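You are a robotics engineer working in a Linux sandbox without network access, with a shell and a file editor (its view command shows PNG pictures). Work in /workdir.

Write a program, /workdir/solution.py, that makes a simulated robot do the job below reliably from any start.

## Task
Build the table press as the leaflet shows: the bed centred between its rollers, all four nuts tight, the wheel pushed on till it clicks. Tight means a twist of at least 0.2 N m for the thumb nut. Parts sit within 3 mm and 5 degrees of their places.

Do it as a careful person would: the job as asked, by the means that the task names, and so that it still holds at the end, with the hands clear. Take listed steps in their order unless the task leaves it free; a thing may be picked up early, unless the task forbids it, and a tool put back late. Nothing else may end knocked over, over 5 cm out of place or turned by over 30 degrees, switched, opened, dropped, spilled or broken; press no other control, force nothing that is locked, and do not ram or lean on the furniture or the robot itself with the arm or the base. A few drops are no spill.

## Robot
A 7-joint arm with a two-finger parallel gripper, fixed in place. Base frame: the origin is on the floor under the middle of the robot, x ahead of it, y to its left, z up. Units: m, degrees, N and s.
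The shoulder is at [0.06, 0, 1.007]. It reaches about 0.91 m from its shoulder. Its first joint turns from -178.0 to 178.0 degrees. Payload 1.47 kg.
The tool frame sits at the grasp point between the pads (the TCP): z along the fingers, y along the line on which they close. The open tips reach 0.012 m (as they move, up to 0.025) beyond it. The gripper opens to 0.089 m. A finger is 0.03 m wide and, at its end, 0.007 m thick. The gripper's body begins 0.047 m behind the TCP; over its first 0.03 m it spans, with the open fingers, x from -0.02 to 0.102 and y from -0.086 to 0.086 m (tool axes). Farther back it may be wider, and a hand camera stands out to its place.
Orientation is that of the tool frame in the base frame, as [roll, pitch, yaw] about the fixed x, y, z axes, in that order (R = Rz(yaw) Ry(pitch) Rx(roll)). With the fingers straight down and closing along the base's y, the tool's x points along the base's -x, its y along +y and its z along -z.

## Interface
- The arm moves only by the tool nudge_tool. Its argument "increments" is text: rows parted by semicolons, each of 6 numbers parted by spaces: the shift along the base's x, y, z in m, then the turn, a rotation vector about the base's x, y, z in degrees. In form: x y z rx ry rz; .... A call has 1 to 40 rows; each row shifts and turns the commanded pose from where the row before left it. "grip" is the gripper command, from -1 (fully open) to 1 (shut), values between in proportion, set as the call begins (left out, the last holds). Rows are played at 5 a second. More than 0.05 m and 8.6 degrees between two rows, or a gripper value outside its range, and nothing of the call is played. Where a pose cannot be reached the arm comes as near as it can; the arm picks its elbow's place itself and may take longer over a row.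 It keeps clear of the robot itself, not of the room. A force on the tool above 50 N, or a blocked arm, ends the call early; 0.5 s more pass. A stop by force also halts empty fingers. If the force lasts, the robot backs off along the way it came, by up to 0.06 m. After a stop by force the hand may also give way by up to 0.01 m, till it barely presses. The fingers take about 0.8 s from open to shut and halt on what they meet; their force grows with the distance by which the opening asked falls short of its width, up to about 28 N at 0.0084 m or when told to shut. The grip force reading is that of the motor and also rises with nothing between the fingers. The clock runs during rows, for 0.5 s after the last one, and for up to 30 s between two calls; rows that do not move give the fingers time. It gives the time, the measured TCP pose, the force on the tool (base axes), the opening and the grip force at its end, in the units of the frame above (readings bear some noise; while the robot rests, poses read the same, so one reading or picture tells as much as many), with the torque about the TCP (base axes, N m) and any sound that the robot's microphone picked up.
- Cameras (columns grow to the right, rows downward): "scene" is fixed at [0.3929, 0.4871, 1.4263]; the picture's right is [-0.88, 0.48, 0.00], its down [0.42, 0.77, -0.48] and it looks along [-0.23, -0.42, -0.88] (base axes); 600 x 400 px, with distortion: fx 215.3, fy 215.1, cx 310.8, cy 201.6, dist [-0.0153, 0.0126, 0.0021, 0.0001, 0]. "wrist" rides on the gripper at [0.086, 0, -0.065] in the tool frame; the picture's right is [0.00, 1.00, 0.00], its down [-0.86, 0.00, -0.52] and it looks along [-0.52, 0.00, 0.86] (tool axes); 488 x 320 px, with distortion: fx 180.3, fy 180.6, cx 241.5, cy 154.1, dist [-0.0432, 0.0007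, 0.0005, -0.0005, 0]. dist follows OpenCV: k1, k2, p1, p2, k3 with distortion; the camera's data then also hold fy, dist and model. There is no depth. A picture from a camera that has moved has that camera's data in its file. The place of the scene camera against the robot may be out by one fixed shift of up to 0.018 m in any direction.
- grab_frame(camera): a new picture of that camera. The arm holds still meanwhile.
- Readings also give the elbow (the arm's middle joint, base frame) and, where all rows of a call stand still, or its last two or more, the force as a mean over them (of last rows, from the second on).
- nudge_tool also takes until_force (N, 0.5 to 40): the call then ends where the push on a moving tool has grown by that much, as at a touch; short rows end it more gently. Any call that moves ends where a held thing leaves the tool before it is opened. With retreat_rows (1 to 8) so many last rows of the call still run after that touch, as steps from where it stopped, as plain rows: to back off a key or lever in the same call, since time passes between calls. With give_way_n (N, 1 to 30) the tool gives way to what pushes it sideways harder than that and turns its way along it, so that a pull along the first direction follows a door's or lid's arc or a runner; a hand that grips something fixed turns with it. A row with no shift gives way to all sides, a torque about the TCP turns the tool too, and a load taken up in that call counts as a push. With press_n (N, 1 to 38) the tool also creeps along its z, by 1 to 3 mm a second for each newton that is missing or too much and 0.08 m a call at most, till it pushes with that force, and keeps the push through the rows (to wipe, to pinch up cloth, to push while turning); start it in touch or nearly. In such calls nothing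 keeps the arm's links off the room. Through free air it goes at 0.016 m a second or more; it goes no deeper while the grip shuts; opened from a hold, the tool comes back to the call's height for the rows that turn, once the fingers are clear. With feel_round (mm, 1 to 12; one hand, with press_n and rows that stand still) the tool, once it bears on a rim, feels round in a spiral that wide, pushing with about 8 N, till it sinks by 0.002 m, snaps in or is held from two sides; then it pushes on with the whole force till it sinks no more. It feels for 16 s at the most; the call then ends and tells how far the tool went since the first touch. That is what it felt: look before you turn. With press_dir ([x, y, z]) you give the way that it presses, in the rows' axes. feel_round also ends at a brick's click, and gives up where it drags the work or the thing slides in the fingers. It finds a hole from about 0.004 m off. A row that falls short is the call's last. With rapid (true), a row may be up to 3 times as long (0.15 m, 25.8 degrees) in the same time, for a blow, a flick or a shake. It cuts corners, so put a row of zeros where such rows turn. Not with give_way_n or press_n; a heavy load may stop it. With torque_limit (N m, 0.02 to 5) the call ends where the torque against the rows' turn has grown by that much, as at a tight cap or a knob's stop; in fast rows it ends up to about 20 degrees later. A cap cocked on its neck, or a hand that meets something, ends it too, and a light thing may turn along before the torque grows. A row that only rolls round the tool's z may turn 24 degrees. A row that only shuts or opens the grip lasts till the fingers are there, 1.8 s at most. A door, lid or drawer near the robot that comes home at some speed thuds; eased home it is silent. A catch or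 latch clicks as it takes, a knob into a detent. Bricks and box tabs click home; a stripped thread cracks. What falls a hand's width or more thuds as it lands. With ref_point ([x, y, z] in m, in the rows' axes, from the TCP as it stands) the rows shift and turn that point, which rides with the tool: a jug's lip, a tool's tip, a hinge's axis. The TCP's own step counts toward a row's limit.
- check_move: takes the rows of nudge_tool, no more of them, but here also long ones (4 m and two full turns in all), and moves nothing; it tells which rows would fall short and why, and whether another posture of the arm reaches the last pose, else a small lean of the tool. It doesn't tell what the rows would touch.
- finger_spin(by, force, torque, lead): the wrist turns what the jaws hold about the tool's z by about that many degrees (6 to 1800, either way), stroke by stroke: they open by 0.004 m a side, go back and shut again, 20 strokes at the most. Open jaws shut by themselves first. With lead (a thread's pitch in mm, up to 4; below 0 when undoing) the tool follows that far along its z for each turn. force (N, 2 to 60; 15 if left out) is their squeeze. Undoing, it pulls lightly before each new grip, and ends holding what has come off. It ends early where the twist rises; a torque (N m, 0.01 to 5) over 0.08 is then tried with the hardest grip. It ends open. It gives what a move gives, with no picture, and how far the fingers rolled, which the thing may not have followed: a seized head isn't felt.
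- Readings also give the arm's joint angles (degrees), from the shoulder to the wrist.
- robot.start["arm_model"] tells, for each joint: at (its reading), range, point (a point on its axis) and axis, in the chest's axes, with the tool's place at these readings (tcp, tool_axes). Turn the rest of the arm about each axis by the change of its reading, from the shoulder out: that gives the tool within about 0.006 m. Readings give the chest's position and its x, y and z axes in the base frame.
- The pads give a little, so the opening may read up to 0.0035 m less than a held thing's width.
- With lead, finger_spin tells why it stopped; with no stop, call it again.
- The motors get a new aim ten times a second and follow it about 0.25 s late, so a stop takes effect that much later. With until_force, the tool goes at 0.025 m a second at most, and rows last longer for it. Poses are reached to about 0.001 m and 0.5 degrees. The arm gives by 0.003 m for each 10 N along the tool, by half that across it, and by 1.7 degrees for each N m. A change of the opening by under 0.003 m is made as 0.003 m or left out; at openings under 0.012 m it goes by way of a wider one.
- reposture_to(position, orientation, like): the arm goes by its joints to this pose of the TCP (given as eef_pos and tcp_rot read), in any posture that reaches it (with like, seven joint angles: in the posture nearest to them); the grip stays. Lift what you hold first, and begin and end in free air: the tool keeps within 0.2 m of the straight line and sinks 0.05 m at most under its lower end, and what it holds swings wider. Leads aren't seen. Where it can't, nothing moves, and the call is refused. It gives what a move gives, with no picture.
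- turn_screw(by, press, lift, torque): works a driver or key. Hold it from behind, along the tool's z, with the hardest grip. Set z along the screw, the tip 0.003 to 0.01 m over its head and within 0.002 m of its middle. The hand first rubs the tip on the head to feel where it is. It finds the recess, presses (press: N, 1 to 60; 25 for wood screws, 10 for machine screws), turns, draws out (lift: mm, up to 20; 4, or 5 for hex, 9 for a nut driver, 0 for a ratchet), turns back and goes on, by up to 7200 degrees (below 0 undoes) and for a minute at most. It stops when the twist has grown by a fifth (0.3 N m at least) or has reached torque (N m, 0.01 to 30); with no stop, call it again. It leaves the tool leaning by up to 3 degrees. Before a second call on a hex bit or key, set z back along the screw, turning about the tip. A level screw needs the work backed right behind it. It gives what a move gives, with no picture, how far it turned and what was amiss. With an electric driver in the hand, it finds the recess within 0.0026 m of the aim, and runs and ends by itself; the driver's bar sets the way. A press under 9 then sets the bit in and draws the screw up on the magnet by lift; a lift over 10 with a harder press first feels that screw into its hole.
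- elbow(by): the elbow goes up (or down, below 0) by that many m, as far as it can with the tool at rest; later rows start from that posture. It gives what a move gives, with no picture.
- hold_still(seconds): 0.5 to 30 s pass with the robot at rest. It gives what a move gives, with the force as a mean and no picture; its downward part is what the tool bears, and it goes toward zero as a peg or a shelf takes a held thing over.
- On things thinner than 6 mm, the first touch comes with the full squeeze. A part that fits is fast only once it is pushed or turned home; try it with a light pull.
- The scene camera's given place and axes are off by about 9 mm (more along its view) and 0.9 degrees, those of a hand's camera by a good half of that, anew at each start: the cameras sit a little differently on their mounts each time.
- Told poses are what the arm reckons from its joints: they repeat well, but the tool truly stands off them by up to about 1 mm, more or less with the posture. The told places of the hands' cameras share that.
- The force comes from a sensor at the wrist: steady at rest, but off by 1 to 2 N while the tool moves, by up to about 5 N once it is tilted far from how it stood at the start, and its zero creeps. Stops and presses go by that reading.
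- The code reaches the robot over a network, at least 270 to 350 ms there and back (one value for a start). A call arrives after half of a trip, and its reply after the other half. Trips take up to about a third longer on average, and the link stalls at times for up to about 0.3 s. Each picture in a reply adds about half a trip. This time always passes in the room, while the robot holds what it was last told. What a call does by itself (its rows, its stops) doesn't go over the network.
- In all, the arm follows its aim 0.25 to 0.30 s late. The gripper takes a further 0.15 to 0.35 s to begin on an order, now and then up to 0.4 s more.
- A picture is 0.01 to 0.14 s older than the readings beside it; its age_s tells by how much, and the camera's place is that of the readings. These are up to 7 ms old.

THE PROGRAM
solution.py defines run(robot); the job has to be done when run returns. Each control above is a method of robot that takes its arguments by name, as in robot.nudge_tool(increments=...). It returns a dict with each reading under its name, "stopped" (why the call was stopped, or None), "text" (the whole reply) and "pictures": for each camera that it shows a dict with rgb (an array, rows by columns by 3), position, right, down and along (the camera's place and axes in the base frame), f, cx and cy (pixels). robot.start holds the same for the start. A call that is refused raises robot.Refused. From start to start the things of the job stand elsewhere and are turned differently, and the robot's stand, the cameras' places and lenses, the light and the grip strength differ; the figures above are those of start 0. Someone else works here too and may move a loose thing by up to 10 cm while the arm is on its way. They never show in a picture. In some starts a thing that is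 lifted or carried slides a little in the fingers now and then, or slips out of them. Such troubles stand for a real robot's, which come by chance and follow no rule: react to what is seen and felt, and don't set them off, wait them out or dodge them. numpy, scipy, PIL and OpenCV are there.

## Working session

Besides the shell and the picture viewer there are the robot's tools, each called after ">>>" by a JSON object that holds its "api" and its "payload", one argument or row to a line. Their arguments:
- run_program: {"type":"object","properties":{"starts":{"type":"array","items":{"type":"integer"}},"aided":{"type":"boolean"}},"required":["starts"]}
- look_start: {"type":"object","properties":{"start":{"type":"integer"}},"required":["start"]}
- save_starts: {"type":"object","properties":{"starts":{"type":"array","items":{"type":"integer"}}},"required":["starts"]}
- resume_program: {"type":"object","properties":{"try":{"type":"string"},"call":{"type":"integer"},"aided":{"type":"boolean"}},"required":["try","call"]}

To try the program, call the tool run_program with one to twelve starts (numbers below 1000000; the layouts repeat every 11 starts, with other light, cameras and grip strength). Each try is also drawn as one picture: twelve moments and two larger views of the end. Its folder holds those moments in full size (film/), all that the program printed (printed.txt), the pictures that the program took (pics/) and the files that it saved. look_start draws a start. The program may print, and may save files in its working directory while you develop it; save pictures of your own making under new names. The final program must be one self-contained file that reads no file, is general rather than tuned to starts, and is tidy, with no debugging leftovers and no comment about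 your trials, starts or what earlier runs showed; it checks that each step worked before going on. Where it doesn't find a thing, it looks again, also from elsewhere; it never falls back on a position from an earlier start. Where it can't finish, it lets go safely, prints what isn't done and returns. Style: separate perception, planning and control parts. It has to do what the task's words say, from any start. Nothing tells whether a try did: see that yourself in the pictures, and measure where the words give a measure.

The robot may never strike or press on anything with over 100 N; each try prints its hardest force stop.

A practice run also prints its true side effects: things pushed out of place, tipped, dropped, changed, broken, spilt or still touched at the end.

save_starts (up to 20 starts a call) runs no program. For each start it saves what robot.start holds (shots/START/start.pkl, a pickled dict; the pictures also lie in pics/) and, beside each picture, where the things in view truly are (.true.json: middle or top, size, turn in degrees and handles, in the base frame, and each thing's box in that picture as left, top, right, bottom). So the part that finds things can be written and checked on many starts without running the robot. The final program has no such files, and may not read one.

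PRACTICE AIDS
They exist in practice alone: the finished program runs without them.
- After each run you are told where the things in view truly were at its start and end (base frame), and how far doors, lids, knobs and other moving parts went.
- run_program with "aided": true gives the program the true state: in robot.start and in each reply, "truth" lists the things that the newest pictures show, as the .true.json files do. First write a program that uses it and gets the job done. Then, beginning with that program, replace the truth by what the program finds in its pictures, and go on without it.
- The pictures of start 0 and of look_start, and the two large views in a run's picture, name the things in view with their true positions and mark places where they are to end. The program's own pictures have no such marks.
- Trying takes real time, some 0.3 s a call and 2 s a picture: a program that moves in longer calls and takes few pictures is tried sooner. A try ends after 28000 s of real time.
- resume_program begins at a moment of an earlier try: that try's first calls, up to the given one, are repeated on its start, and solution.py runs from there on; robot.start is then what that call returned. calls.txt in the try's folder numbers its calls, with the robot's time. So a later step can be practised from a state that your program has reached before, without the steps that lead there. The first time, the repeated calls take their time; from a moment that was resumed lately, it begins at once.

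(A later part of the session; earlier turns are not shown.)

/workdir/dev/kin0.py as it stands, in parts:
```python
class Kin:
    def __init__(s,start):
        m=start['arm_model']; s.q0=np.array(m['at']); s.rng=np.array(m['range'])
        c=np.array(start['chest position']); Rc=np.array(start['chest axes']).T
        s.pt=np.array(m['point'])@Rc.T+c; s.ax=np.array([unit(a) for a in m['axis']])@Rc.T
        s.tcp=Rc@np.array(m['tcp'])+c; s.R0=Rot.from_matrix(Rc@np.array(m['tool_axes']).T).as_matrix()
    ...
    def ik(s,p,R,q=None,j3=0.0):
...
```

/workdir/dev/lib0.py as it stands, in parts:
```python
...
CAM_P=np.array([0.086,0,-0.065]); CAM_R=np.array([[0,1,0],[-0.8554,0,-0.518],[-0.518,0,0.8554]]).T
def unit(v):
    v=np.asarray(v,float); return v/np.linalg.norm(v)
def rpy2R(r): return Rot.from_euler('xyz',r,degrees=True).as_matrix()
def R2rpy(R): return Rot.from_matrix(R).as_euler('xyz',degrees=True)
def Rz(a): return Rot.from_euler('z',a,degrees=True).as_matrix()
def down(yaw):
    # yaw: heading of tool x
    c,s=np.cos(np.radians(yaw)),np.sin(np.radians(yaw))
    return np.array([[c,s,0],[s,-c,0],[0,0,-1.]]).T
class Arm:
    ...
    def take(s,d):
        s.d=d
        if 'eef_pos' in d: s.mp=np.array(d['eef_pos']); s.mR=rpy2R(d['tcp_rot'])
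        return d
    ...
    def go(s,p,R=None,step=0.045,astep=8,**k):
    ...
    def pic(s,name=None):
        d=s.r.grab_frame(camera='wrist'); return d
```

View /workdir/pics/a.png

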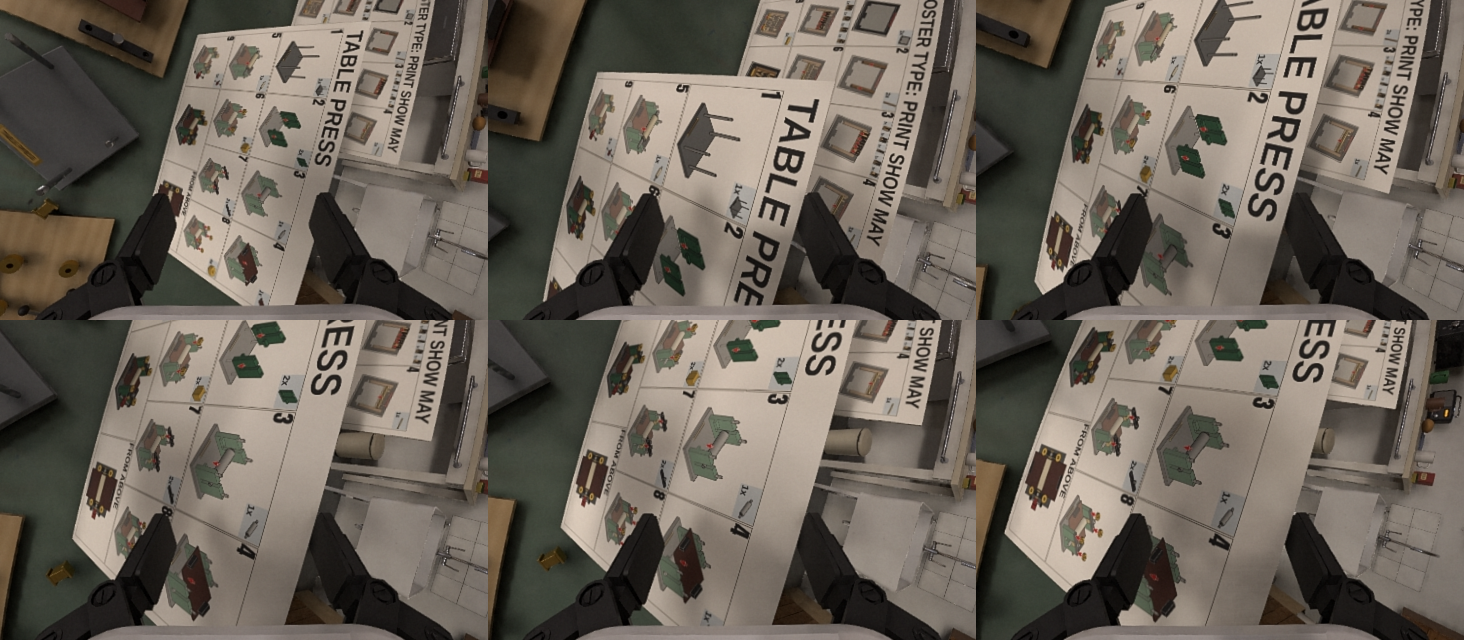

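```bash
cd /workdir; cat > dev/cam0.py <<'EOF'
import json,glob
class Cam:
    def __init__(s,d):
        s.p=np.array(d['position'],float); s.R=Rot.from_matrix(np.c_[d['right'],d['down'],d['along']]).as_matrix()
        s.K=np.array([[d['f'],0,d['cx']],[0,d['fy'],d['cy']],[0,0,1.]]); s.D=np.array(d['dist'],float); s.rgb=d.get('rgb')
    def proj(s,P):
        P=np.asarray(P,float); c=(P.reshape(-1,3)-s.p)@s.R
        x=c[:,0]/c[:,2]; y=c[:,1]/c[:,2]; r=x*x+y*y; r=np.minimum(r,6); k1,k2,p1,p2,_=s.D; f=1+k1*r+k2*r*r
        u=x*f+2*p1*x*y+p2*(r+2*x*x); v=y*f+p1*(r+2*y*y)+2*p2*x*y
        return np.c_[u*s.K[0,0]+s.K[0,2],v*s.K[1,1]+s.K[1,2]].reshape(P.shape[:-1]+(2,))
    def ray(s,uv):
        n=cv2.undistortPointsIter(np.array(uv,float).reshape(-1,1,2),s.K,s.D,None,None,(3,30,1e-9)).reshape(-1,2)
        r=np.c_[n,np.ones(len(n))]@s.R.T
        return r/np.linalg.norm(r,axis=1,keepdims=True)
    def onz(s,uv,z):
        r=s.ray(uv); return s.p+r*((z-s.p[2])/r[:,2:3])
def load(f):
    d=json.load(open(f.replace('.png','.json'))); d['rgb']=cv2.imread(f)[:,:,::-1].copy(); return Cam(d)
def tri(obs):
    A=np.zeros((3,3)); b=np.zeros(3)
    for c,uv in obs:
        r=c.ray(uv)[0]; M=np.eye(3)-np.outer(r,r); A+=M; b+=M@c.p
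    return np.linalg.solve(A,b)
def ortho(c,o,u,v,ur,vr,res):
    a=np.arange(ur[0],ur[1],res); b=np.arange(vr[1],vr[0],-res)
    P=o+a[None,:,None]*u+b[:,None,None]*v
    uv=c.proj(P).astype(np.float32)
    return cv2.remap(c.rgb,uv[...,0],uv[...,1],cv2.INTER_CUBIC)
EOF
cat > /tmp/t.py <<'EOF'
exec(open('dev/lib0.py').read());exec(open('dev/kin0.py').read());exec(open('dev/cam0.py').read())
np.set_printoptions(precision=4,suppress=True,linewidth=150)
fs=sorted(glob.glob('runs/006_start6/pics/*wrist.png'))[1:7]
C=[load(f) for f in fs]
bl=tri([(C[0],(198,33)),(C[1],(597-488,72))]); tl=tri([(C[0],(371,22)),(C[1],(829-488,77))])
br=tri([(C[3],(73,541-320)),(C[5],(1004-976,535-320))])
print(bl,tl,br,np.linalg.norm(tl-bl),np.linalg.norm(br-bl))
EOF
python3 /tmp/t.py
```

```text
[0.3175 0.6619 0.7389] [0.4221 0.7837 0.9927] [0.7653 0.1085 0.2134] 0.30030127366028825 0.884864443382684
```

```bash
cd /workdir; cat > /tmp/t.py <<'EOF'
exec(open('dev/lib0.py').read());exec(open('dev/kin0.py').read());exec(open('dev/cam0.py').read())
np.set_printoptions(precision=3,suppress=True,linewidth=150)
K=Kin(pickle.load(open('shots/6/start.pkl','rb')))
bl=np.array([0.3175,0.6619,0.7389]); u=Rz(-44)@[1,0,0]; b=Rz(-44)@[0,1,0]; v=unit(b*0.16+np.array([0,0,0.254])); n=np.cross(u,v)
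G=[[x,y,0.025] for x in(-.015,.015) for y in (-.012,.012)]+[[x,y,-0.047] for x in(-.02,.02) for y in (-.06,.06)]+[[x,y,z] for x in(.07,.105) for y in (-.025,.025) for z in(-.047,-.1)]
G+=[[x,y,z] for x in(-.04,.04) for y in (-.06,.06) for z in(-.075,-.15)]+[[.055*np.cos(a),.055*np.sin(a),z] for a in np.arange(8)*np.pi/4 for z in(-.15,-.2,-.29)]
G=np.array(G)
base=np.array([0.376,0.379,0]); rods=[base+Rz(9)@[x,y,0] for x in(-.065,.065) for y in(-.05,.05)]
rng=np.random.default_rng(0)
def score(t,x):
    R=Rot.from_rotvec(x[3:]).as_matrix(); p=x[:3]
    W=G@R.T+p
    pen=max(0,0.012-((W-bl)@n).min())+max(0,0.765-W[:,2].min())
    d=W-base; d=d@Rz(9); inside=(abs(d[:,0])<.11)&(abs(d[:,1])<.1)
    if inside.any(): pen+=max(0,0.89-W[inside,2].min())
    cp=p+R@CAM_P; Rc=R@CAM_R
    P=np.array([t+u*i+v*j for i,j in((-.04,-.035),(.04,-.035),(.04,.035),(-.04,.035))]); c=(P-cp)@Rc
    if c[:,2].min()<0.01: return -1e3
    uv=c[:,:2]/c[:,2:]*175+[241,154]
    pen+=1e-3*(max(0,-uv.min())+max(0,uv[:,0].max()-485)+max(0,uv[:,1].max()-175))
    s=min(np.linalg.norm(uv[i]-uv[i-1]) for i in range(4))*0.5+0.5*np.sqrt(cv2.contourArea(uv.astype(np.float32)))
    if pen>0.02: return s-pen*1e4-100
    q,e=K.ik(p,R); pen+=e+1e-3*(max(0,abs(q[6])-140)+max(0,20-q[3])+max(0,5-q[5]))
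    return s-pen*1e4
out=[]
for j in (0.215,0.13,0.045):
  for i in (0.06,0.16,0.26,0.36):
    t=bl+u*i+v*j; best=None
    for h in (-60,130):
        x=np.r_[t+n*0.08+[0,0,0.03],Rot.from_matrix(down(h)).as_rotvec()]; s=score(t,x)
        for it in range(1500):
            sg=rng.choice([1,.3,.1]); y=x+rng.normal(size=6)*sg*[.02,.02,.02,.2,.2,.2]; sy=score(t,y)
            if sy>s: x,s=y,sy
        if best is None or s>best[0]: best=(s,x)
    s,x=best; R=Rot.from_rotvec(x[3:]).as_matrix(); q=K.ik(x[:3],R)[0]
    print(i,j,round(s),x[:3],R[:,2],q); out.append((x[:3].round(4).tolist(),R2rpy(R).round(2).tolist(),q.round(1).tolist()))
open('dev/views.py','w').write('VIEWS='+repr(out)+'\n')
EOF
time python3 /tmp/t.py
```

```text
0.06 0.215 135 [0.377 0.701 0.933] [ 0.089  0.758 -0.646] [66.345 39.021  0.    85.041 60.313 14.811 47.687]
0.16 0.215 123 [0.45  0.546 0.933] [ 0.016  0.291 -0.956] [ 51.821  30.878   0.     84.795  12.442  50.953 -66.755]
0.26 0.215 140 [0.574 0.498 0.938] [ 0.531 -0.036 -0.846] [ 50.445  37.686   0.     76.847 -33.994  50.624 -47.694]
0.36 0.215 130 [0.625 0.429 0.954] [ 0.485 -0.281 -0.828] [ 46.88   44.802   0.     61.28  -35.665  69.447 -48.163]
0.06 0.13 120 [0.42  0.56  0.857] [-0.368  0.319 -0.873] [  48.275   45.864    0.      71.889   32.108   66.346 -110.935]
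0.16 0.13 127 [0.45  0.525 0.88 ] [ 0.237 -0.031 -0.971] [ 57.059  36.136   0.     82.927 -15.091  55.848 -52.016]
0.26 0.13 125 [0.466 0.531 0.875] [ 0.193  0.357 -0.914] [ 52.083  29.626   0.    101.141   8.94   25.84   94.694]
0.36 0.13 124 [0.588 0.372 0.866] [ 0.148  0.204 -0.968] [ 34.021  30.469   0.     96.662   7.829  39.398 -92.497]
0.06 0.045 125 [0.349 0.551 0.812] [ 0.149  0.026 -0.989] [ 64.242  35.815   0.     94.551  -9.971  44.965 -52.747]
0.16 0.045 116 [0.344 0.529 0.816] [ 0.253 -0.345 -0.904] [ 69.425  46.055   0.     75.243 -21.802  74.361 108.785]
0.26 0.045 115 [0.513 0.397 0.832] [-0.216  0.01  -0.976] [  38.275   41.29     0.      79.033    8.739   69.399 -100.256]
0.36 0.045 126 [0.594 0.334 0.803] [ 0.166  0.204 -0.965] [  31.151   33.675    0.     103.49    10.637   28.837 -116.859]
real	0m27.057s
user	0m27.215s
sys	0m0.036s
```

```bash
cd /workdir && cat > dev/ex1.py <<'EOF'
def run(robot):
    A=Arm(robot)
    n=np.array([-0.588,-0.608,0.533])
    off=n*0.07+[0,0,0.08]
    A.go(A.p+[-0.05,-0.05,0.0])
    for p,r,q in VIEWS:
        p=np.array(p)
        try:
            d=A.take(robot.reposture_to(position=list(p+off),orientation=r,like=q)); A.p=p+off; A.R=rpy2R(r)
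        except robot.Refused as e:
            print('refused',e); continue
        print(d['time'],d['joint angles'],d['stopped'])
        A.go(p,step=0.02,grip=0.9); A.pic(); A.go(p+off)
    print(d['text'])
EOF
cat dev/lib0.py dev/views.py dev/ex1.py > solution.py
```

```text
(no output)
```

>>> {"api": "run_program", "payload": {
  "starts": [6]
}}

```text
start 6: the program ran to its end; ended at 101 s after 49 calls; force stops 0; side effects: none; picture: runs/007_start6/film.png
truly, at the start (base frame, m): press base middle [0.376, 0.379, 0.805], turned 9.0 degrees; side frame middle [0.039, 0.698, 0.785], turned -37.0 degrees; side frame middle [0.163, 0.767, 0.79], turned 7.0 degrees; bare roller middle [0.454, 0.076, 0.764], turned 45.0 degrees; felted roller middle [0.51, 0.119, 0.764], turned 45.0 degrees; press bed middle [0.176, 0.531, 0.772], turned -45.0 degrees; bearing block middle [0.484, 0.287, 0.752], turned 102.0 degrees; bridge bar middle [0.146, 0.343, 0.761], turned -31.0 degrees; bearing block middle [0.655, 0.335, 0.751], turned -96.0 degrees; bridge bar middle [0.3, 0.513, 0.761], turned -45.0 degrees; thumb nut middle [0.592, 0.25, 0.755], turned -45.0 degrees; thumb nut middle [0.531, 0.203, 0.755], turned 42.0 degrees; thumb nut middle [0.58, 0.139, 0.755], turned -45.0 degrees; thumb nut middle [0.629, 0.089, 0.755], turned -45.0 degrees; star wheel middle [0.655, 0.178, 0.765], turned 69.0 degrees; press leaflet middle [0.538, 0.583, 0.873], turned -44.0 degrees
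truly, at the end (base frame, m): press base middle [0.376, 0.379, 0.805], turned 9.0 degrees; side frame middle [0.039, 0.698, 0.785], turned -37.0 degrees; side frame middle [0.163, 0.767, 0.79], turned 7.0 degrees; bare roller middle [0.454, 0.076, 0.764], turned 45.0 degrees; felted roller middle [0.51, 0.119, 0.764], turned 45.0 degrees; press bed middle [0.176, 0.531, 0.772], turned -45.0 degrees; bearing block middle [0.484, 0.287, 0.752], turned 102.0 degrees; bridge bar middle [0.146, 0.343, 0.761], turned -31.0 degrees; bearing block middle [0.655, 0.335, 0.751], turned -96.0 degrees; bridge bar middle [0.3, 0.513, 0.761], turned -45.0 degrees; thumb nut middle [0.592, 0.25, 0.755], turned -45.0 degrees; thumb nut middle [0.531, 0.203, 0.755], turned 42.0 degrees; thumb nut middle [0.58, 0.139, 0.755], turned -45.0 degrees; thumb nut middle [0.629, 0.089, 0.755], turned -45.0 degrees; star wheel middle [0.655, 0.178, 0.765], turned 69.0 degrees; roller board middle [0.549, 0.144, 0.747], turned -45.0 degrees
6.2 [76.1, 20.1, -10.6, 97.4, 48.9, 20.5, 62.8] None
14.7 [41.3, 15.5, 12.8, 88.8, 6.5, 61.9, -61.2] None
23.1 [38.5, 21.6, 16.8, 83.5, -37.6, 62.0, -49.1] None
29.0 [39.3, 28.6, 12.2, 69.3, -40.1, 78.8, -49.9] None
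36.3 [36.8, 27.1, 14.9, 84.9, 23.9, 69.8, -103.3] None
45.0 [45.6, 19.5, 15.9, 89.6, -19.8, 67.5, -49.8] None
53.8 [64.4, 10.6, -12.8, 108.8, 10.2, 37.4, 95.5] None
64.2 [19.1, 12.7, 14.7, 103.3, 2.6, 50.9, -89.4] None
71.2 [51.5, 17.3, 16.7, 103.1, -14.6, 56.5, -48.9] None
81.3 [60.9, 28.5, 14.6, 85.3, -26.5, 84.9, 111.8] None
90.8 [26.2, 23.2, 13.8, 89.0, 3.0, 77.7, -96.5] None
96.7 [16.2, 13.3, 13.6, 113.6, 3.8, 39.2, -112.8] None
time: 96.7
eef_pos: [0.5531, 0.2914, 0.9192]
tcp_rot: [164.7, -0.3, 139.3]
wrist_force: [0.0, 0.1, 0.2]
moment: [-0.03, 0.02, 0.0]
gripper_width: 0.0051
gripper_force: 0.1
joint angles: [16.2, 13.3, 13.6, 113.6, 3.8, 39.2, -112.8]
elbow: [0.1689, 0.0451, 1.2801]
chest position: [-0.0001, -0.0, 1.0068]
chest axes: [[1.0, -0.0001, 0.0], [0.0001, 1.0, 0.0], [0.0, 0.0, 1.0]]
```

```bash
cd /workdir; cat > /tmp/t.py <<'EOF'
exec(open('dev/lib0.py').read());exec(open('dev/kin0.py').read());exec(open('dev/cam0.py').read())
bl=np.array([0.3175,0.6619,0.7389]); u=Rz(-44)@[1,0,0]; b=Rz(-44)@[0,1,0]; v=unit(b*0.16+np.array([0,0,0.254])); n=np.cross(u,v)
fs=sorted(glob.glob('runs/007_start6/pics/*wrist.png'))[1:]
k=0;ims=[]
for j in (0.215,0.13,0.045):
  for i in (0.06,0.16,0.26,0.36):
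    c=load(fs[k]);k+=1
    im=ortho(c,bl+u*i+v*j,u,v,(-.06,.06),(-.055,.055),0.00018)[:,:,::-1]
    im=np.clip(im.astype(float)*230/np.percentile(im,90),0,255).astype(np.uint8)
    ims.append(im)
for r in range(3):
    cv2.imwrite(f'pics/leaf{r}.png',np.vstack([np.hstack(ims[r*4:r*4+2]),np.hstack(ims[r*4+2:r*4+4])]))
EOF
python3 /tmp/t.py
```

```text
(no output)
```

View /workdir/pics/leaf0.png

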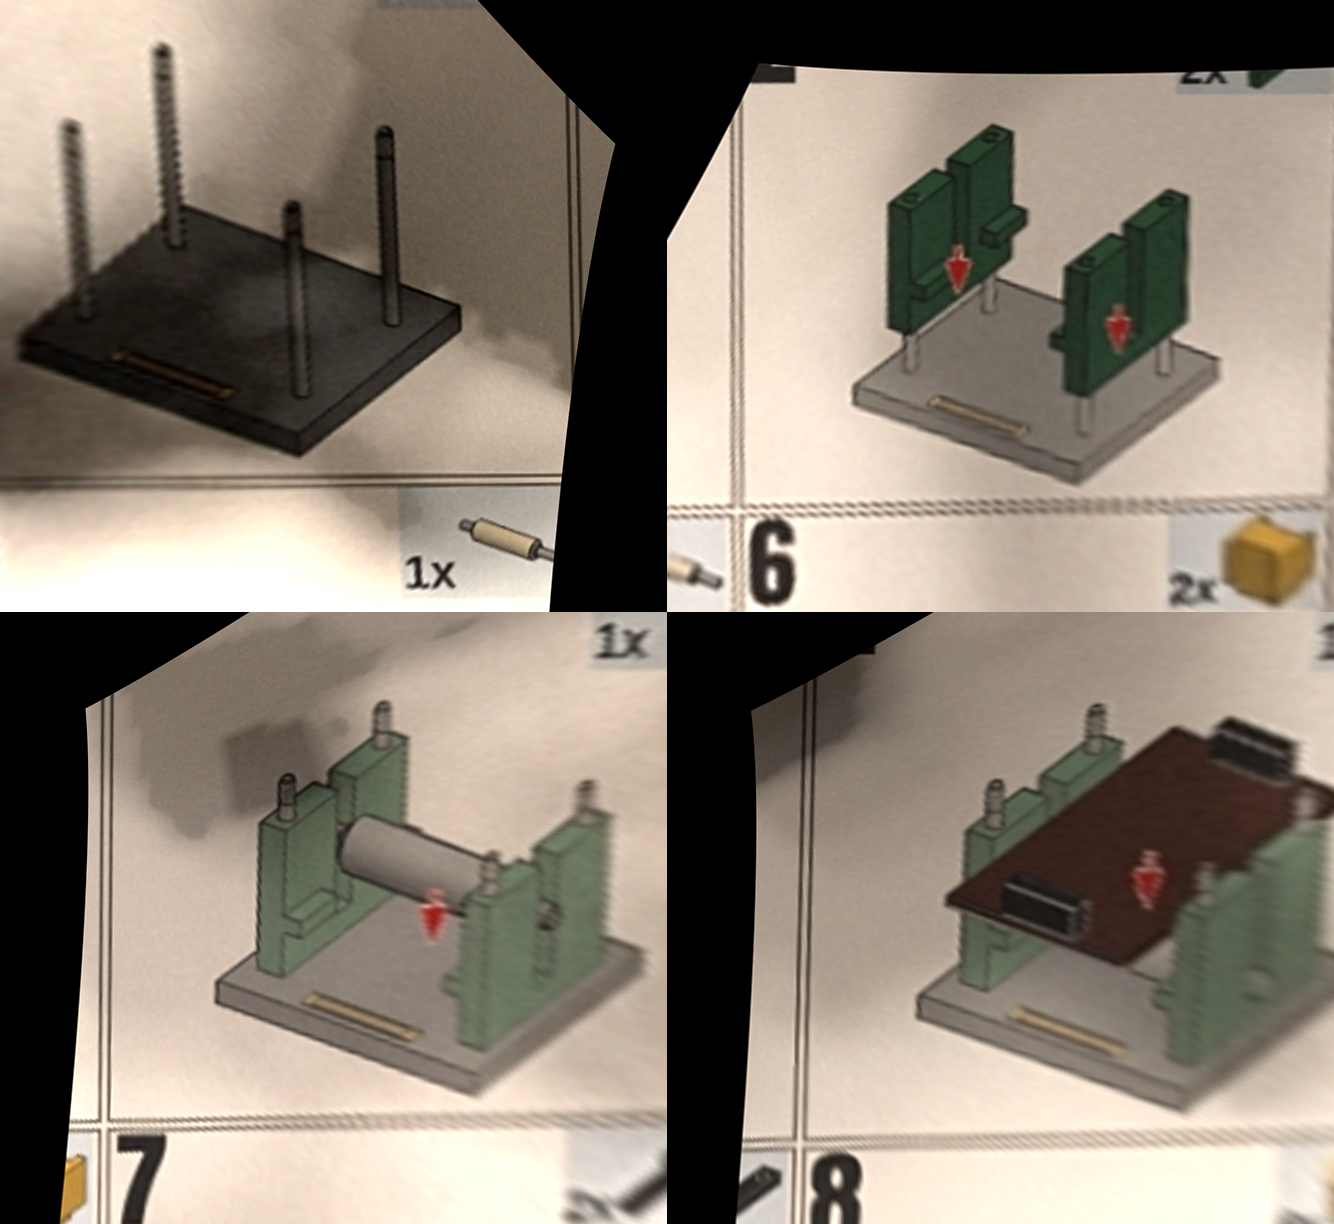

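View /workdir/pics/leaf1.png

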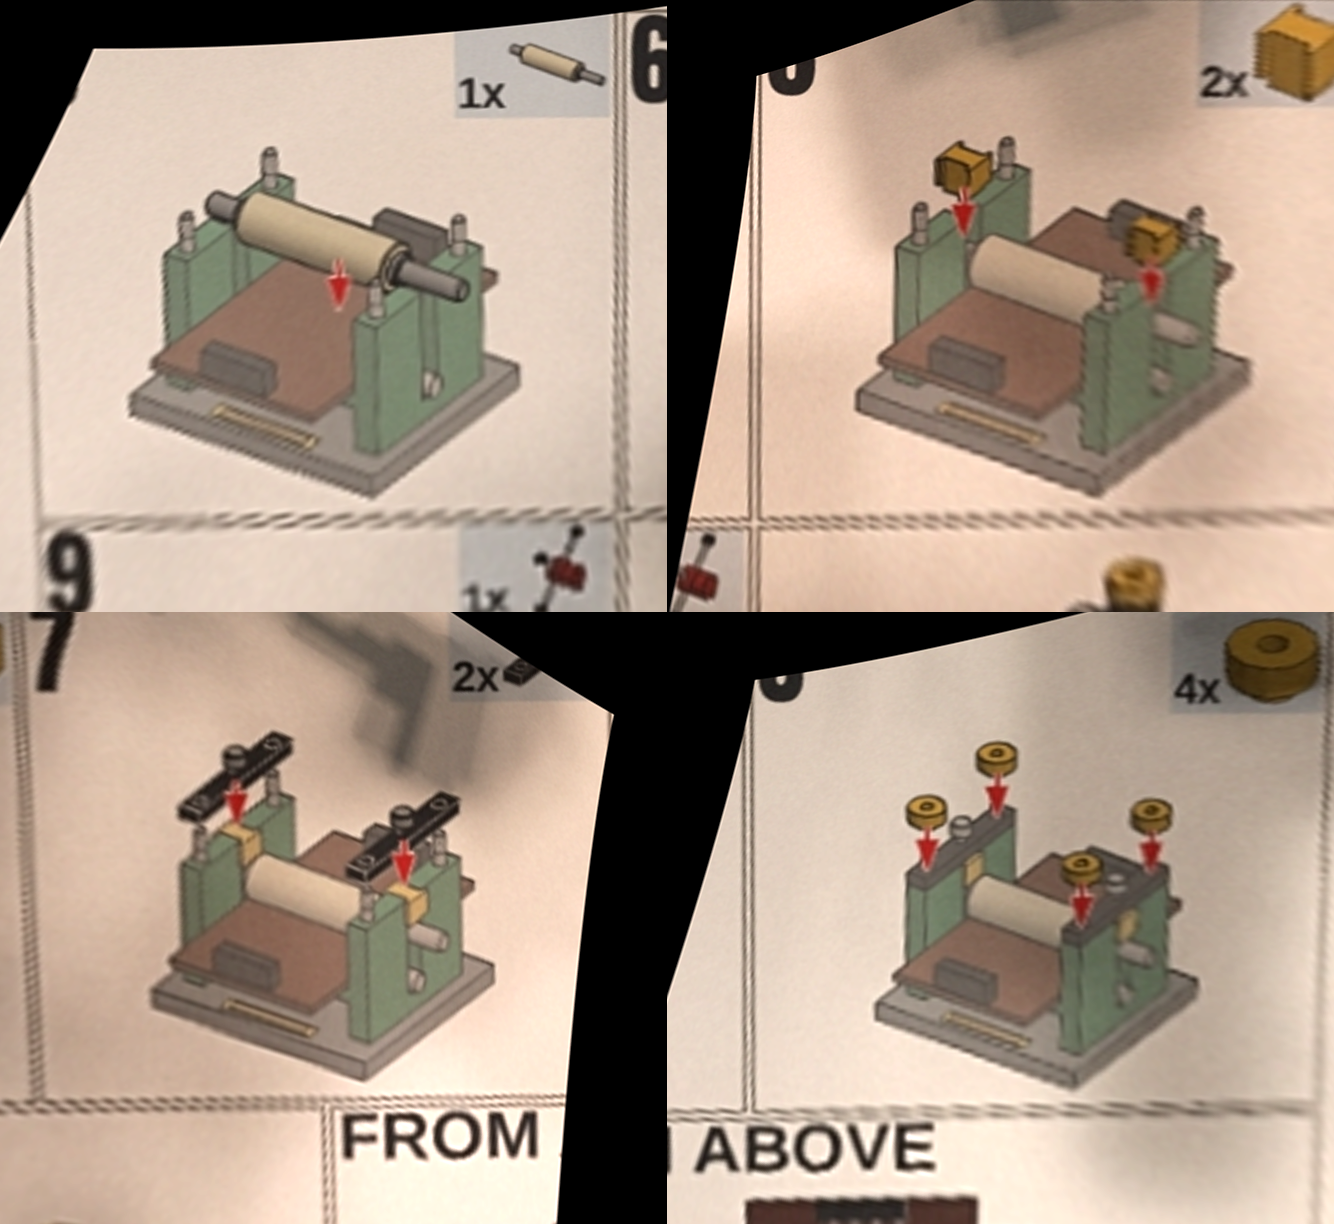

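View /workdir/pics/leaf2.png

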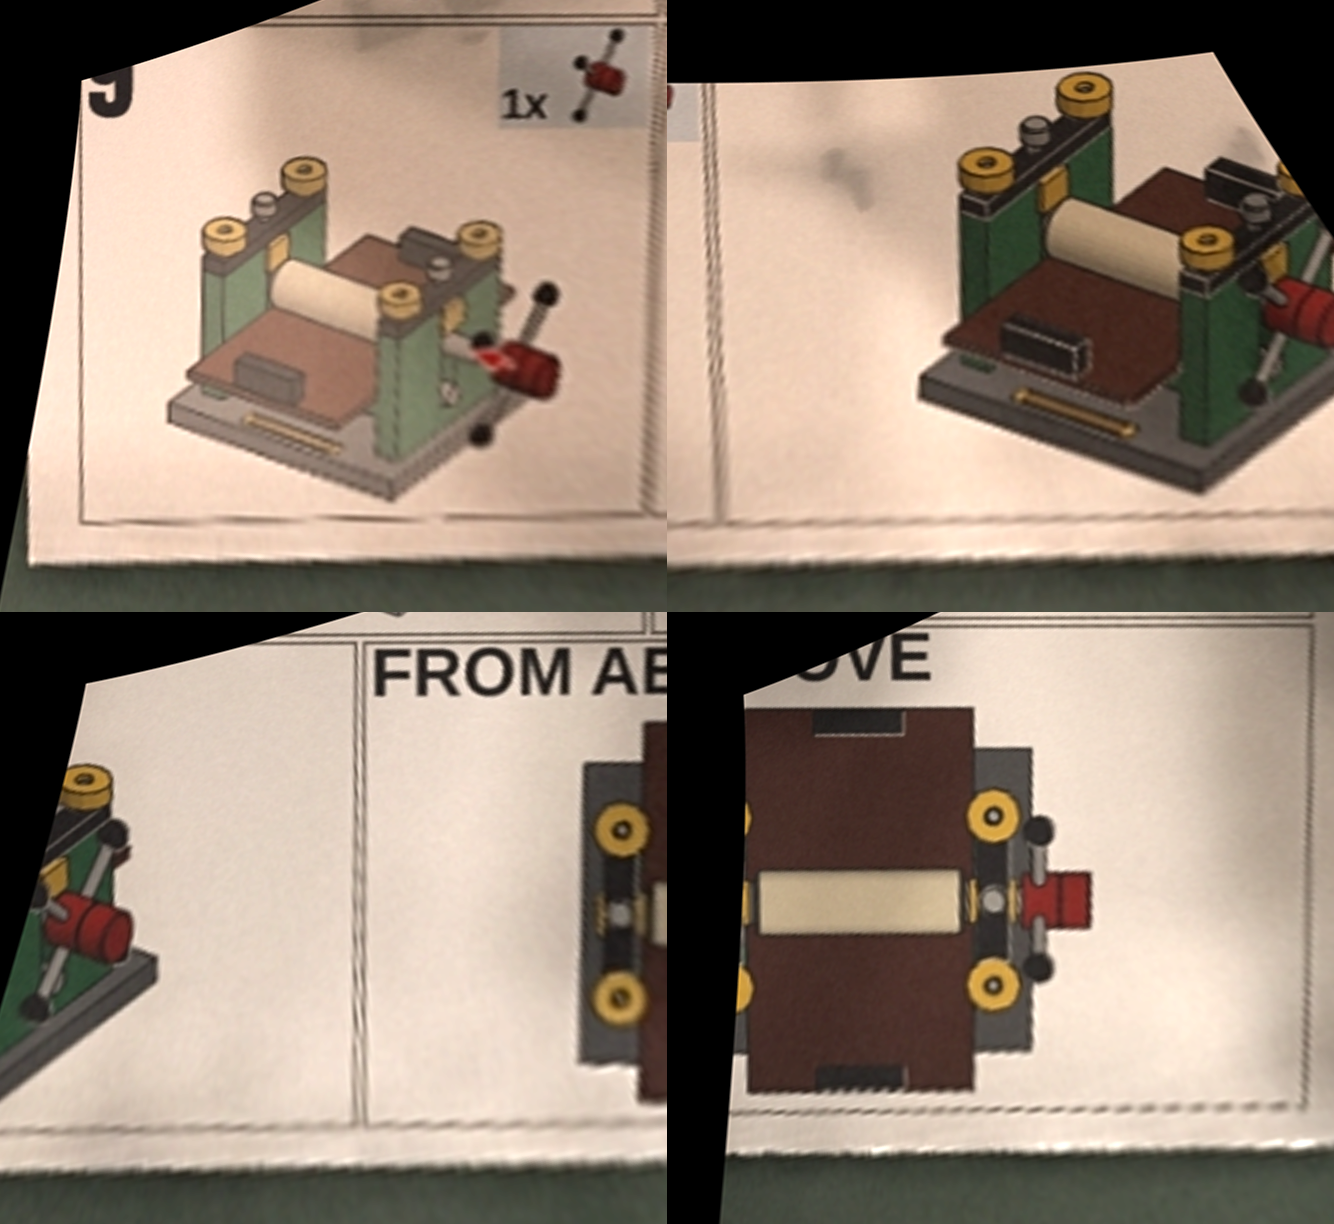

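```bash
cd /workdir
cat > dev/col0.py <<'EOF'
def T_(R=np.eye(3),t=(0,0,0)):
    M=np.eye(4); M[:3,:3]=R; M[:3,3]=t; return M
def bx(x0,x1,y0,y1,z0,z1):
    return (np.array([x0+x1,y0+y1,z0+z1])/2,np.eye(3),np.abs([x1-x0,y1-y0,z1-z0])/2)
def pack(L): return tuple(np.array([b[i] for b in L]) for i in range(3))
def xf(B,R,t): return (B[0]@R.T+t,R@B[1],B[2])
def tipz(w): return -0.0299+np.sqrt(0.055**2-(w/2-0.009)**2)
def hand(w):
    t=tipz(w); h=w/2; L=[]
    for s in (1,-1):
        L+=[bx(-.0155,.0155,s*h,s*(h+.008),t-.015,t),bx(-.0155,.0155,s*h,s*(h+.014),t-.038,t-.015),bx(-.016,.016,s*h,s*(h+.034),t-.068,t-.038)]
    L+=[bx(-.02,.02,-h-.042,h+.042,-.1,-.047),bx(-.04,.04,-.056,.056,-.15,-.077),bx(.066,.104,-.02,.02,-.09,-.047),bx(.04,.095,-.01,.01,-.16,-.08),bx(-.075,-.04,-.035,.035,-.16,-.085),bx(-.05,.05,-.05,.05,-.29,-.15)]
    return pack(L)
def gap(A,B):
    R=np.einsum('aji,bjk->abik',A[1],B[1]); t=np.einsum('aji,abj->abi',A[1],B[0][None]-A[0][:,None]); Q=np.abs(R)
    a=A[2][:,None]; b=B[2][None]
    s1=np.abs(t)-a-np.einsum('abik,abk->abi',Q,np.broadcast_to(b,t.shape))
    s2=np.abs(np.einsum('abi,abik->abk',t,R))-b-np.einsum('abik,abi->abk',Q,np.broadcast_to(a,t.shape))
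    i1=[1,2,0]; i2=[2,0,1]
    d=np.abs(t[...,i2,None]*R[...,i1,:]-t[...,i1,None]*R[...,i2,:])
    ra=a[...,i1,None]*Q[...,i2,:]+a[...,i2,None]*Q[...,i1,:]
    rb=b[...,None,i1]*Q[...,i2]+b[...,None,i2]*Q[...,i1]
    n=np.sqrt(np.maximum(1-R*R,0)); s3=np.where(n>1e-3,(d-ra-rb)/np.maximum(n,1e-3),-9)
    return np.maximum(np.maximum(s1.max(-1),s2.max(-1)),s3.max((-1,-2)))
def truth_boxes(things):
    L=[bx(-1,2,-1,2,0.6,0.748)]
    for t in things:
        c=np.array(t['centre']); R=Rz(t['yaw']); s=np.array(t['size'])/2
        if t['name']=='press leaflet':
            R=R@Rot.from_euler('x',-32.3,degrees=True).as_matrix(); L.append((c+Rz(t['yaw'])@[0,-0.016,-0.007],R,np.array([.21,.004,.152]))); continue
        if 'roller' in t['name'] and 'board' not in t['name']: R=Rz(t['yaw']-90); s=s[[2,1,0]]
        elif t['tilt']>0: s=s+0.004; s[2]=(t['foot_top_z'][1]-t['foot_top_z'][0])/2; s[0]+=0.005
        L.append((c,R,s))
    return pack(L)
EOF
cat > /tmp/t.py <<'EOF'
import sys
for f in ('lib0','kin0','cam0','col0'): exec(open(f'dev/{f}.py').read())
np.set_printoptions(precision=3,suppress=True,linewidth=150)
S=int(sys.argv[1]); want=sys.argv[2].split(',')
K=Kin(pickle.load(open(f'shots/{S}/start.pkl','rb')))
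th=json.load(open(f'shots/{S}/pics/000_scene.true.json'))['things']
bed=[t for t in th if t['name']=='bare roller'][0]['centre']
th.append(dict(name='press leaflet',centre=[0.538-0.454+bed[0],0.583-0.076+bed[1],0.873],size=[0,0,0],yaw=-45,tilt=0))
W=truth_boxes(th); H=hand(0.089); rng=np.random.default_rng(0); out=[]
for k in want:
    k,dist,nv=k.split(':'); t=th[int(k)]; c=np.array(t['centre']); dist=float(dist); nv=int(nv); cand=[]
    for it in range(1500):
        h=rng.uniform(-180,180); R=Rot.from_rotvec(np.r_[rng.normal(size=2)*0.35,0]).as_matrix()@down(h)
        a=np.radians(rng.uniform(-25,0)); dirc=R@CAM_R@[0,np.sin(a),np.cos(a)]; d=dist*rng.uniform(1,1.5)
        p=c-dirc*d-R@CAM_P
        if R[2,2]>-0.7 or gap(xf(H,R,p),W).min()<0.008 or gap(xf(H,R,p+[0,0,0.05]),W).min()<0.008: continue
        q,e=K.ik(p,R)
        if e>1e-4 or abs(q[6])>135 or q[3]<25 or q[5]<10: continue
        if K.ik(p+[0,0,max(0,0.93-p[2])],R)[1]>1e-4: continue
        cand.append((dirc,d,p,R,q))
    ch=[]
    for i in range(nv):
        sc=[(min([np.linalg.norm(x[0]-y[0]) for y in ch]) if ch else -x[0][2]*3)-1.0*x[1]/dist for x in cand]
        ch.append(cand[int(np.argmax(sc))])
    for dirc,d,p,R,q in sorted(ch,key=lambda x:x[4][6]):
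        print(t['name'],dirc,round(d,3),q[6].round()); out.append((p.round(4).tolist(),R2rpy(R).round(2).tolist(),q.round(1).tolist()))
open('dev/views.py','w').write('VIEWS='+repr(out)+'\n')
EOF
cp /tmp/t.py dev/mkviews.py
python3 dev/mkviews.py 9 0:0.17:8,1:0.115:6,3:0.12:3,4:0.12:4,5:0.15:5,6:0.08:5,7:0.09:5,8:0.08:4,11:0.08:3,14:0.09:4
cat > dev/ex1.py <<'EOF'
def run(robot):
    A=Arm(robot)
    for p,r,q in VIEWS:
        p=np.array(p); up=p.copy(); up[2]=max(0.93,p[2])
        try:
            d=A.take(robot.reposture_to(position=list(up),orientation=r,like=q)); A.p=up; A.R=rpy2R(r)
        except robot.Refused as e:
            print('refused',e); continue
        A.go(p,step=0.03); A.pic(); A.go(up)
EOF
cat dev/lib0.py dev/views.py dev/ex1.py > solution.py
```

```text
press base [ 0.696 -0.039 -0.717] 0.174 -105.0
press base [ 0.273 -0.362 -0.891] 0.171 -73.0
press base [-0.166 -0.5   -0.85 ] 0.179 -21.0
press base [ 0.311 -0.766 -0.563] 0.195 -8.0
press base [-0.666  0.009 -0.746] 0.178 4.0
press base [ 0.045  0.569 -0.821] 0.173 28.0
press base [-0.303  0.807 -0.508] 0.202 111.0
press base [-0.028  0.109 -0.994] 0.179 116.0
side frame [ 0.316  0.678 -0.663] 0.116 -103.0
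side frame [ 0.81  -0.197 -0.552] 0.118 -81.0
side frame [-0.907  0.131 -0.4  ] 0.145 23.0
side frame [-0.397 -0.642 -0.655] 0.12 32.0
side frame [-0.022 -0.045 -0.999] 0.116 80.0
side frame [-0.415  0.536 -0.735] 0.115 126.0
bare roller [-0.598 -0.734 -0.321] 0.126 -20.0
bare roller [-0.041 -0.149 -0.988] 0.121 -14.0
bare roller [ 0.355  0.758 -0.547] 0.13 68.0
felted roller [-0.076 -0.088 -0.993] 0.124 -87.0
felted roller [ 0.355 -0.88  -0.317] 0.142 -63.0
felted roller [-0.585  0.67  -0.458] 0.126 76.0
felted roller [ 0.566  0.455 -0.687] 0.121 131.0
press bed [ 0.614  0.476 -0.63 ] 0.158 -82.0
press bed [ 0.571 -0.424 -0.703] 0.151 -24.0
press bed [-0.715 -0.199 -0.67 ] 0.151 3.0
press bed [-0.082  0.047 -0.996] 0.151 75.0
press bed [-0.658  0.462 -0.595] 0.156 90.0
bearing block [ 0.6   -0.433 -0.673] 0.104 -58.0
bearing block [-0.193 -0.55  -0.813] 0.082 5.0
bearing block [-0.138 -0.149 -0.979] 0.094 29.0
bearing block [ 0.212  0.691 -0.691] 0.087 40.0
bearing block [-0.595  0.444 -0.67 ] 0.104 44.0
bridge bar [ 0.669  0.608 -0.426] 0.118 -33.0
bridge bar [-0.02  -0.042 -0.999] 0.091 -31.0
bridge bar [-0.251 -0.643 -0.724] 0.091 -6.0
bridge bar [ 0.772 -0.342 -0.536] 0.1 7.0
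bridge bar [-0.756  0.194 -0.625] 0.091 56.0
bearing block [ 0.514 -0.302 -0.803] 0.09 -88.0
bearing block [-0.289 -0.016 -0.957] 0.09 -6.0
bearing block [-0.235  0.823 -0.518] 0.092 60.0
bearing block [ 0.66   0.597 -0.456] 0.096 123.0
thumb nut [ 0.746 -0.285 -0.601] 0.092 -93.0
thumb nut [-0.35  -0.708 -0.614] 0.094 -35.0
thumb nut [-0.101  0.283 -0.954] 0.087 98.0
star wheel [ 0.867 -0.122 -0.484] 0.093 -89.0
star wheel [ 0.195 -0.723 -0.663] 0.094 -51.0
star wheel [-0.044 -0.094 -0.995] 0.094 -40.0
star wheel [ 0.398  0.644 -0.653] 0.097 114.0
```

>>> {"api": "run_program", "payload": {
  "starts": [9],
  "aided": true
}}

```text
start 9: the program ran to its end; ended at 309 s after 188 calls; force stops 0; side effects: none; picture: runs/008_start9/film.png
truly, at the start (base frame, m): press base middle [0.44, 0.444, 0.805], turned -145.0 degrees; side frame middle [0.1, 0.587, 0.793], turned -39.0 degrees; side frame middle [0.107, 0.747, 0.785], turned 109.0 degrees; bare roller middle [0.513, 0.142, 0.764], turned 48.0 degrees; felted roller middle [0.568, 0.188, 0.764], turned 48.0 degrees; press bed middle [0.247, 0.602, 0.772], turned -45.0 degrees; bearing block middle [0.44, 0.266, 0.751], turned -115.0 degrees; bridge bar middle [0.213, 0.44, 0.761], turned 146.0 degrees; bearing block middle [0.643, 0.383, 0.759], turned -146.0 degrees; bridge bar middle [0.37, 0.584, 0.761], turned -45.0 degrees; thumb nut middle [0.642, 0.323, 0.755], turned -42.0 degrees; thumb nut middle [0.592, 0.267, 0.755], turned -42.0 degrees; thumb nut middle [0.636, 0.212, 0.755], turned -42.0 degrees; thumb nut middle [0.688, 0.165, 0.755], turned -42.0 degrees; star wheel middle [0.718, 0.251, 0.765], turned -42.0 degrees; roller board middle [0.605, 0.215, 0.747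], turned -42.0 degrees
truly, at the end (base frame, m): press base middle [0.44, 0.444, 0.805], turned -145.0 degrees; side frame middle [0.1, 0.587, 0.793], turned -39.0 degrees; side frame middle [0.107, 0.747, 0.785], turned 109.0 degrees; bare roller middle [0.513, 0.142, 0.764], turned 48.0 degrees; felted roller middle [0.568, 0.188, 0.764], turned 48.0 degrees; press bed middle [0.247, 0.602, 0.772], turned -45.0 degrees; bearing block middle [0.44, 0.266, 0.751], turned -115.0 degrees; bridge bar middle [0.213, 0.44, 0.761], turned 146.0 degrees; bearing block middle [0.643, 0.383, 0.759], turned -146.0 degrees; bridge bar middle [0.37, 0.584, 0.761], turned -45.0 degrees; thumb nut middle [0.642, 0.323, 0.755], turned -42.0 degrees; thumb nut middle [0.592, 0.267, 0.755], turned -42.0 degrees; thumb nut middle [0.636, 0.212, 0.755], turned -42.0 degrees; thumb nut middle [0.688, 0.165, 0.755], turned -42.0 degrees; star wheel middle [0.718, 0.251, 0.765], turned -42.0 degrees; roller board middle [0.605, 0.215, 0.747], turned -42.0 degrees
```

```bash
cd /workdir; cat runs/008_start9/printed.txt | head; cat > dev/sheet.py <<'EOF'
import cv2,glob,sys,numpy as np
run=sys.argv[1]; idx=[int(a) for a in sys.argv[2].split(',')]; sc=float(sys.argv[3]) if len(sys.argv)>3 else 1; cols=int(sys.argv[4]) if len(sys.argv)>4 else 2
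fs=sorted(glob.glob(glob.glob(f'/workdir/runs/{run}*')[0]+'/pics/*wrist.png'))
ims=[]
for i in idx:
    im=cv2.imread(fs[i]); im=(255*(im/255.)**0.75).astype(np.uint8)
    im=cv2.resize(im,None,fx=sc,fy=sc,interpolation=cv2.INTER_CUBIC); cv2.putText(im,str(i),(5,20),0,0.6,(0,255,255),2); ims.append(im)
while len(ims)%cols: ims.append(ims[0]*0)
cv2.imwrite('/workdir/pics/a.png',np.vstack([np.hstack(ims[i:i+cols]) for i in range(0,len(ims),cols)]))
EOF
python3 dev/sheet.py 008 1,3,6,8,9,10,11,12,13 1.1 3
```

```text
(no output)
```

View /workdir/pics/a.png

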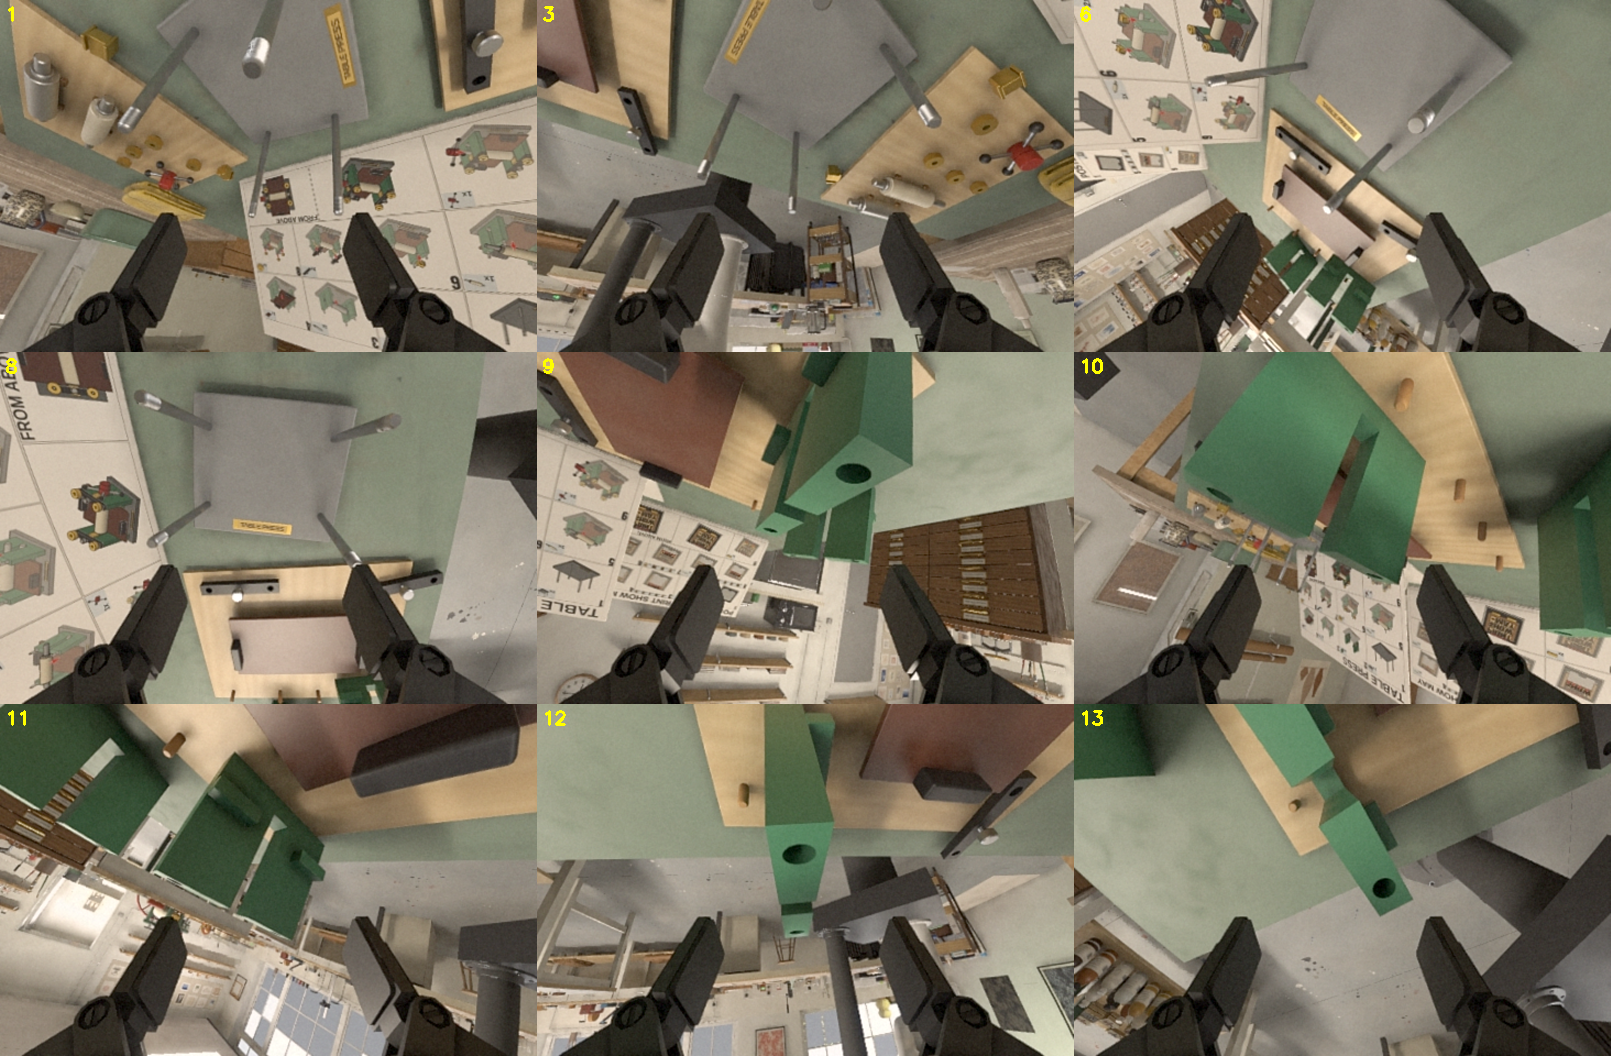

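```bash
cd /workdir; cat > dev/crop.py <<'EOF'
import sys
for f in ('lib0','cam0'): exec(open(f'/workdir/dev/{f}.py').read())
# usage: crop.py run idx:x,y,z:size ... -> virtual camera upright crop
run=sys.argv[1]; fs=sorted(glob.glob(glob.glob(f'/workdir/runs/{run}*')[0]+'/pics/*wrist.png')); ims=[]; N=400
for a in sys.argv[2:]:
    ii,p,s=a.split(':'); p=np.array([float(x) for x in p.split(',')]); s=float(s)
    for i in ii.split(','):
        c=load(fs[int(i)]); al=unit(p-c.p); u=unit(np.cross(al,[0,0,1.])); v=np.cross(u,al)
        im=ortho(c,p,u,v,(-s/2,s/2),(-s/2,s/2),s/N)[:N,:N,::-1]; im=(255*(im/255.)**0.7).astype(np.uint8).copy(); cv2.putText(im,i,(5,20),0,0.6,(0,255,255),2); ims.append(im)
while len(ims)%4: ims.append(ims[0]*0)
cv2.imwrite('/workdir/pics/a.png',np.vstack([np.hstack(ims[i:i+4]) for i in range(0,len(ims),4)]))
EOF
python3 dev/crop.py 008 27,28,29,30,31:0.44,0.266,0.751:0.05 37,38,39,40:0.643,0.383,0.759:0.05 41,42,43:0.592,0.267,0.755:0.05; cp pics/a.png pics/b.png
python3 dev/crop.py 008 15,16,17:0.513,0.142,0.764:0.19 18,19,20,21:0.568,0.188,0.764:0.2 32,33,34,35,36:0.213,0.44,0.761:0.13  44,45,46,47:0.718,0.251,0.765:0.11
```

```text
(no output)
```

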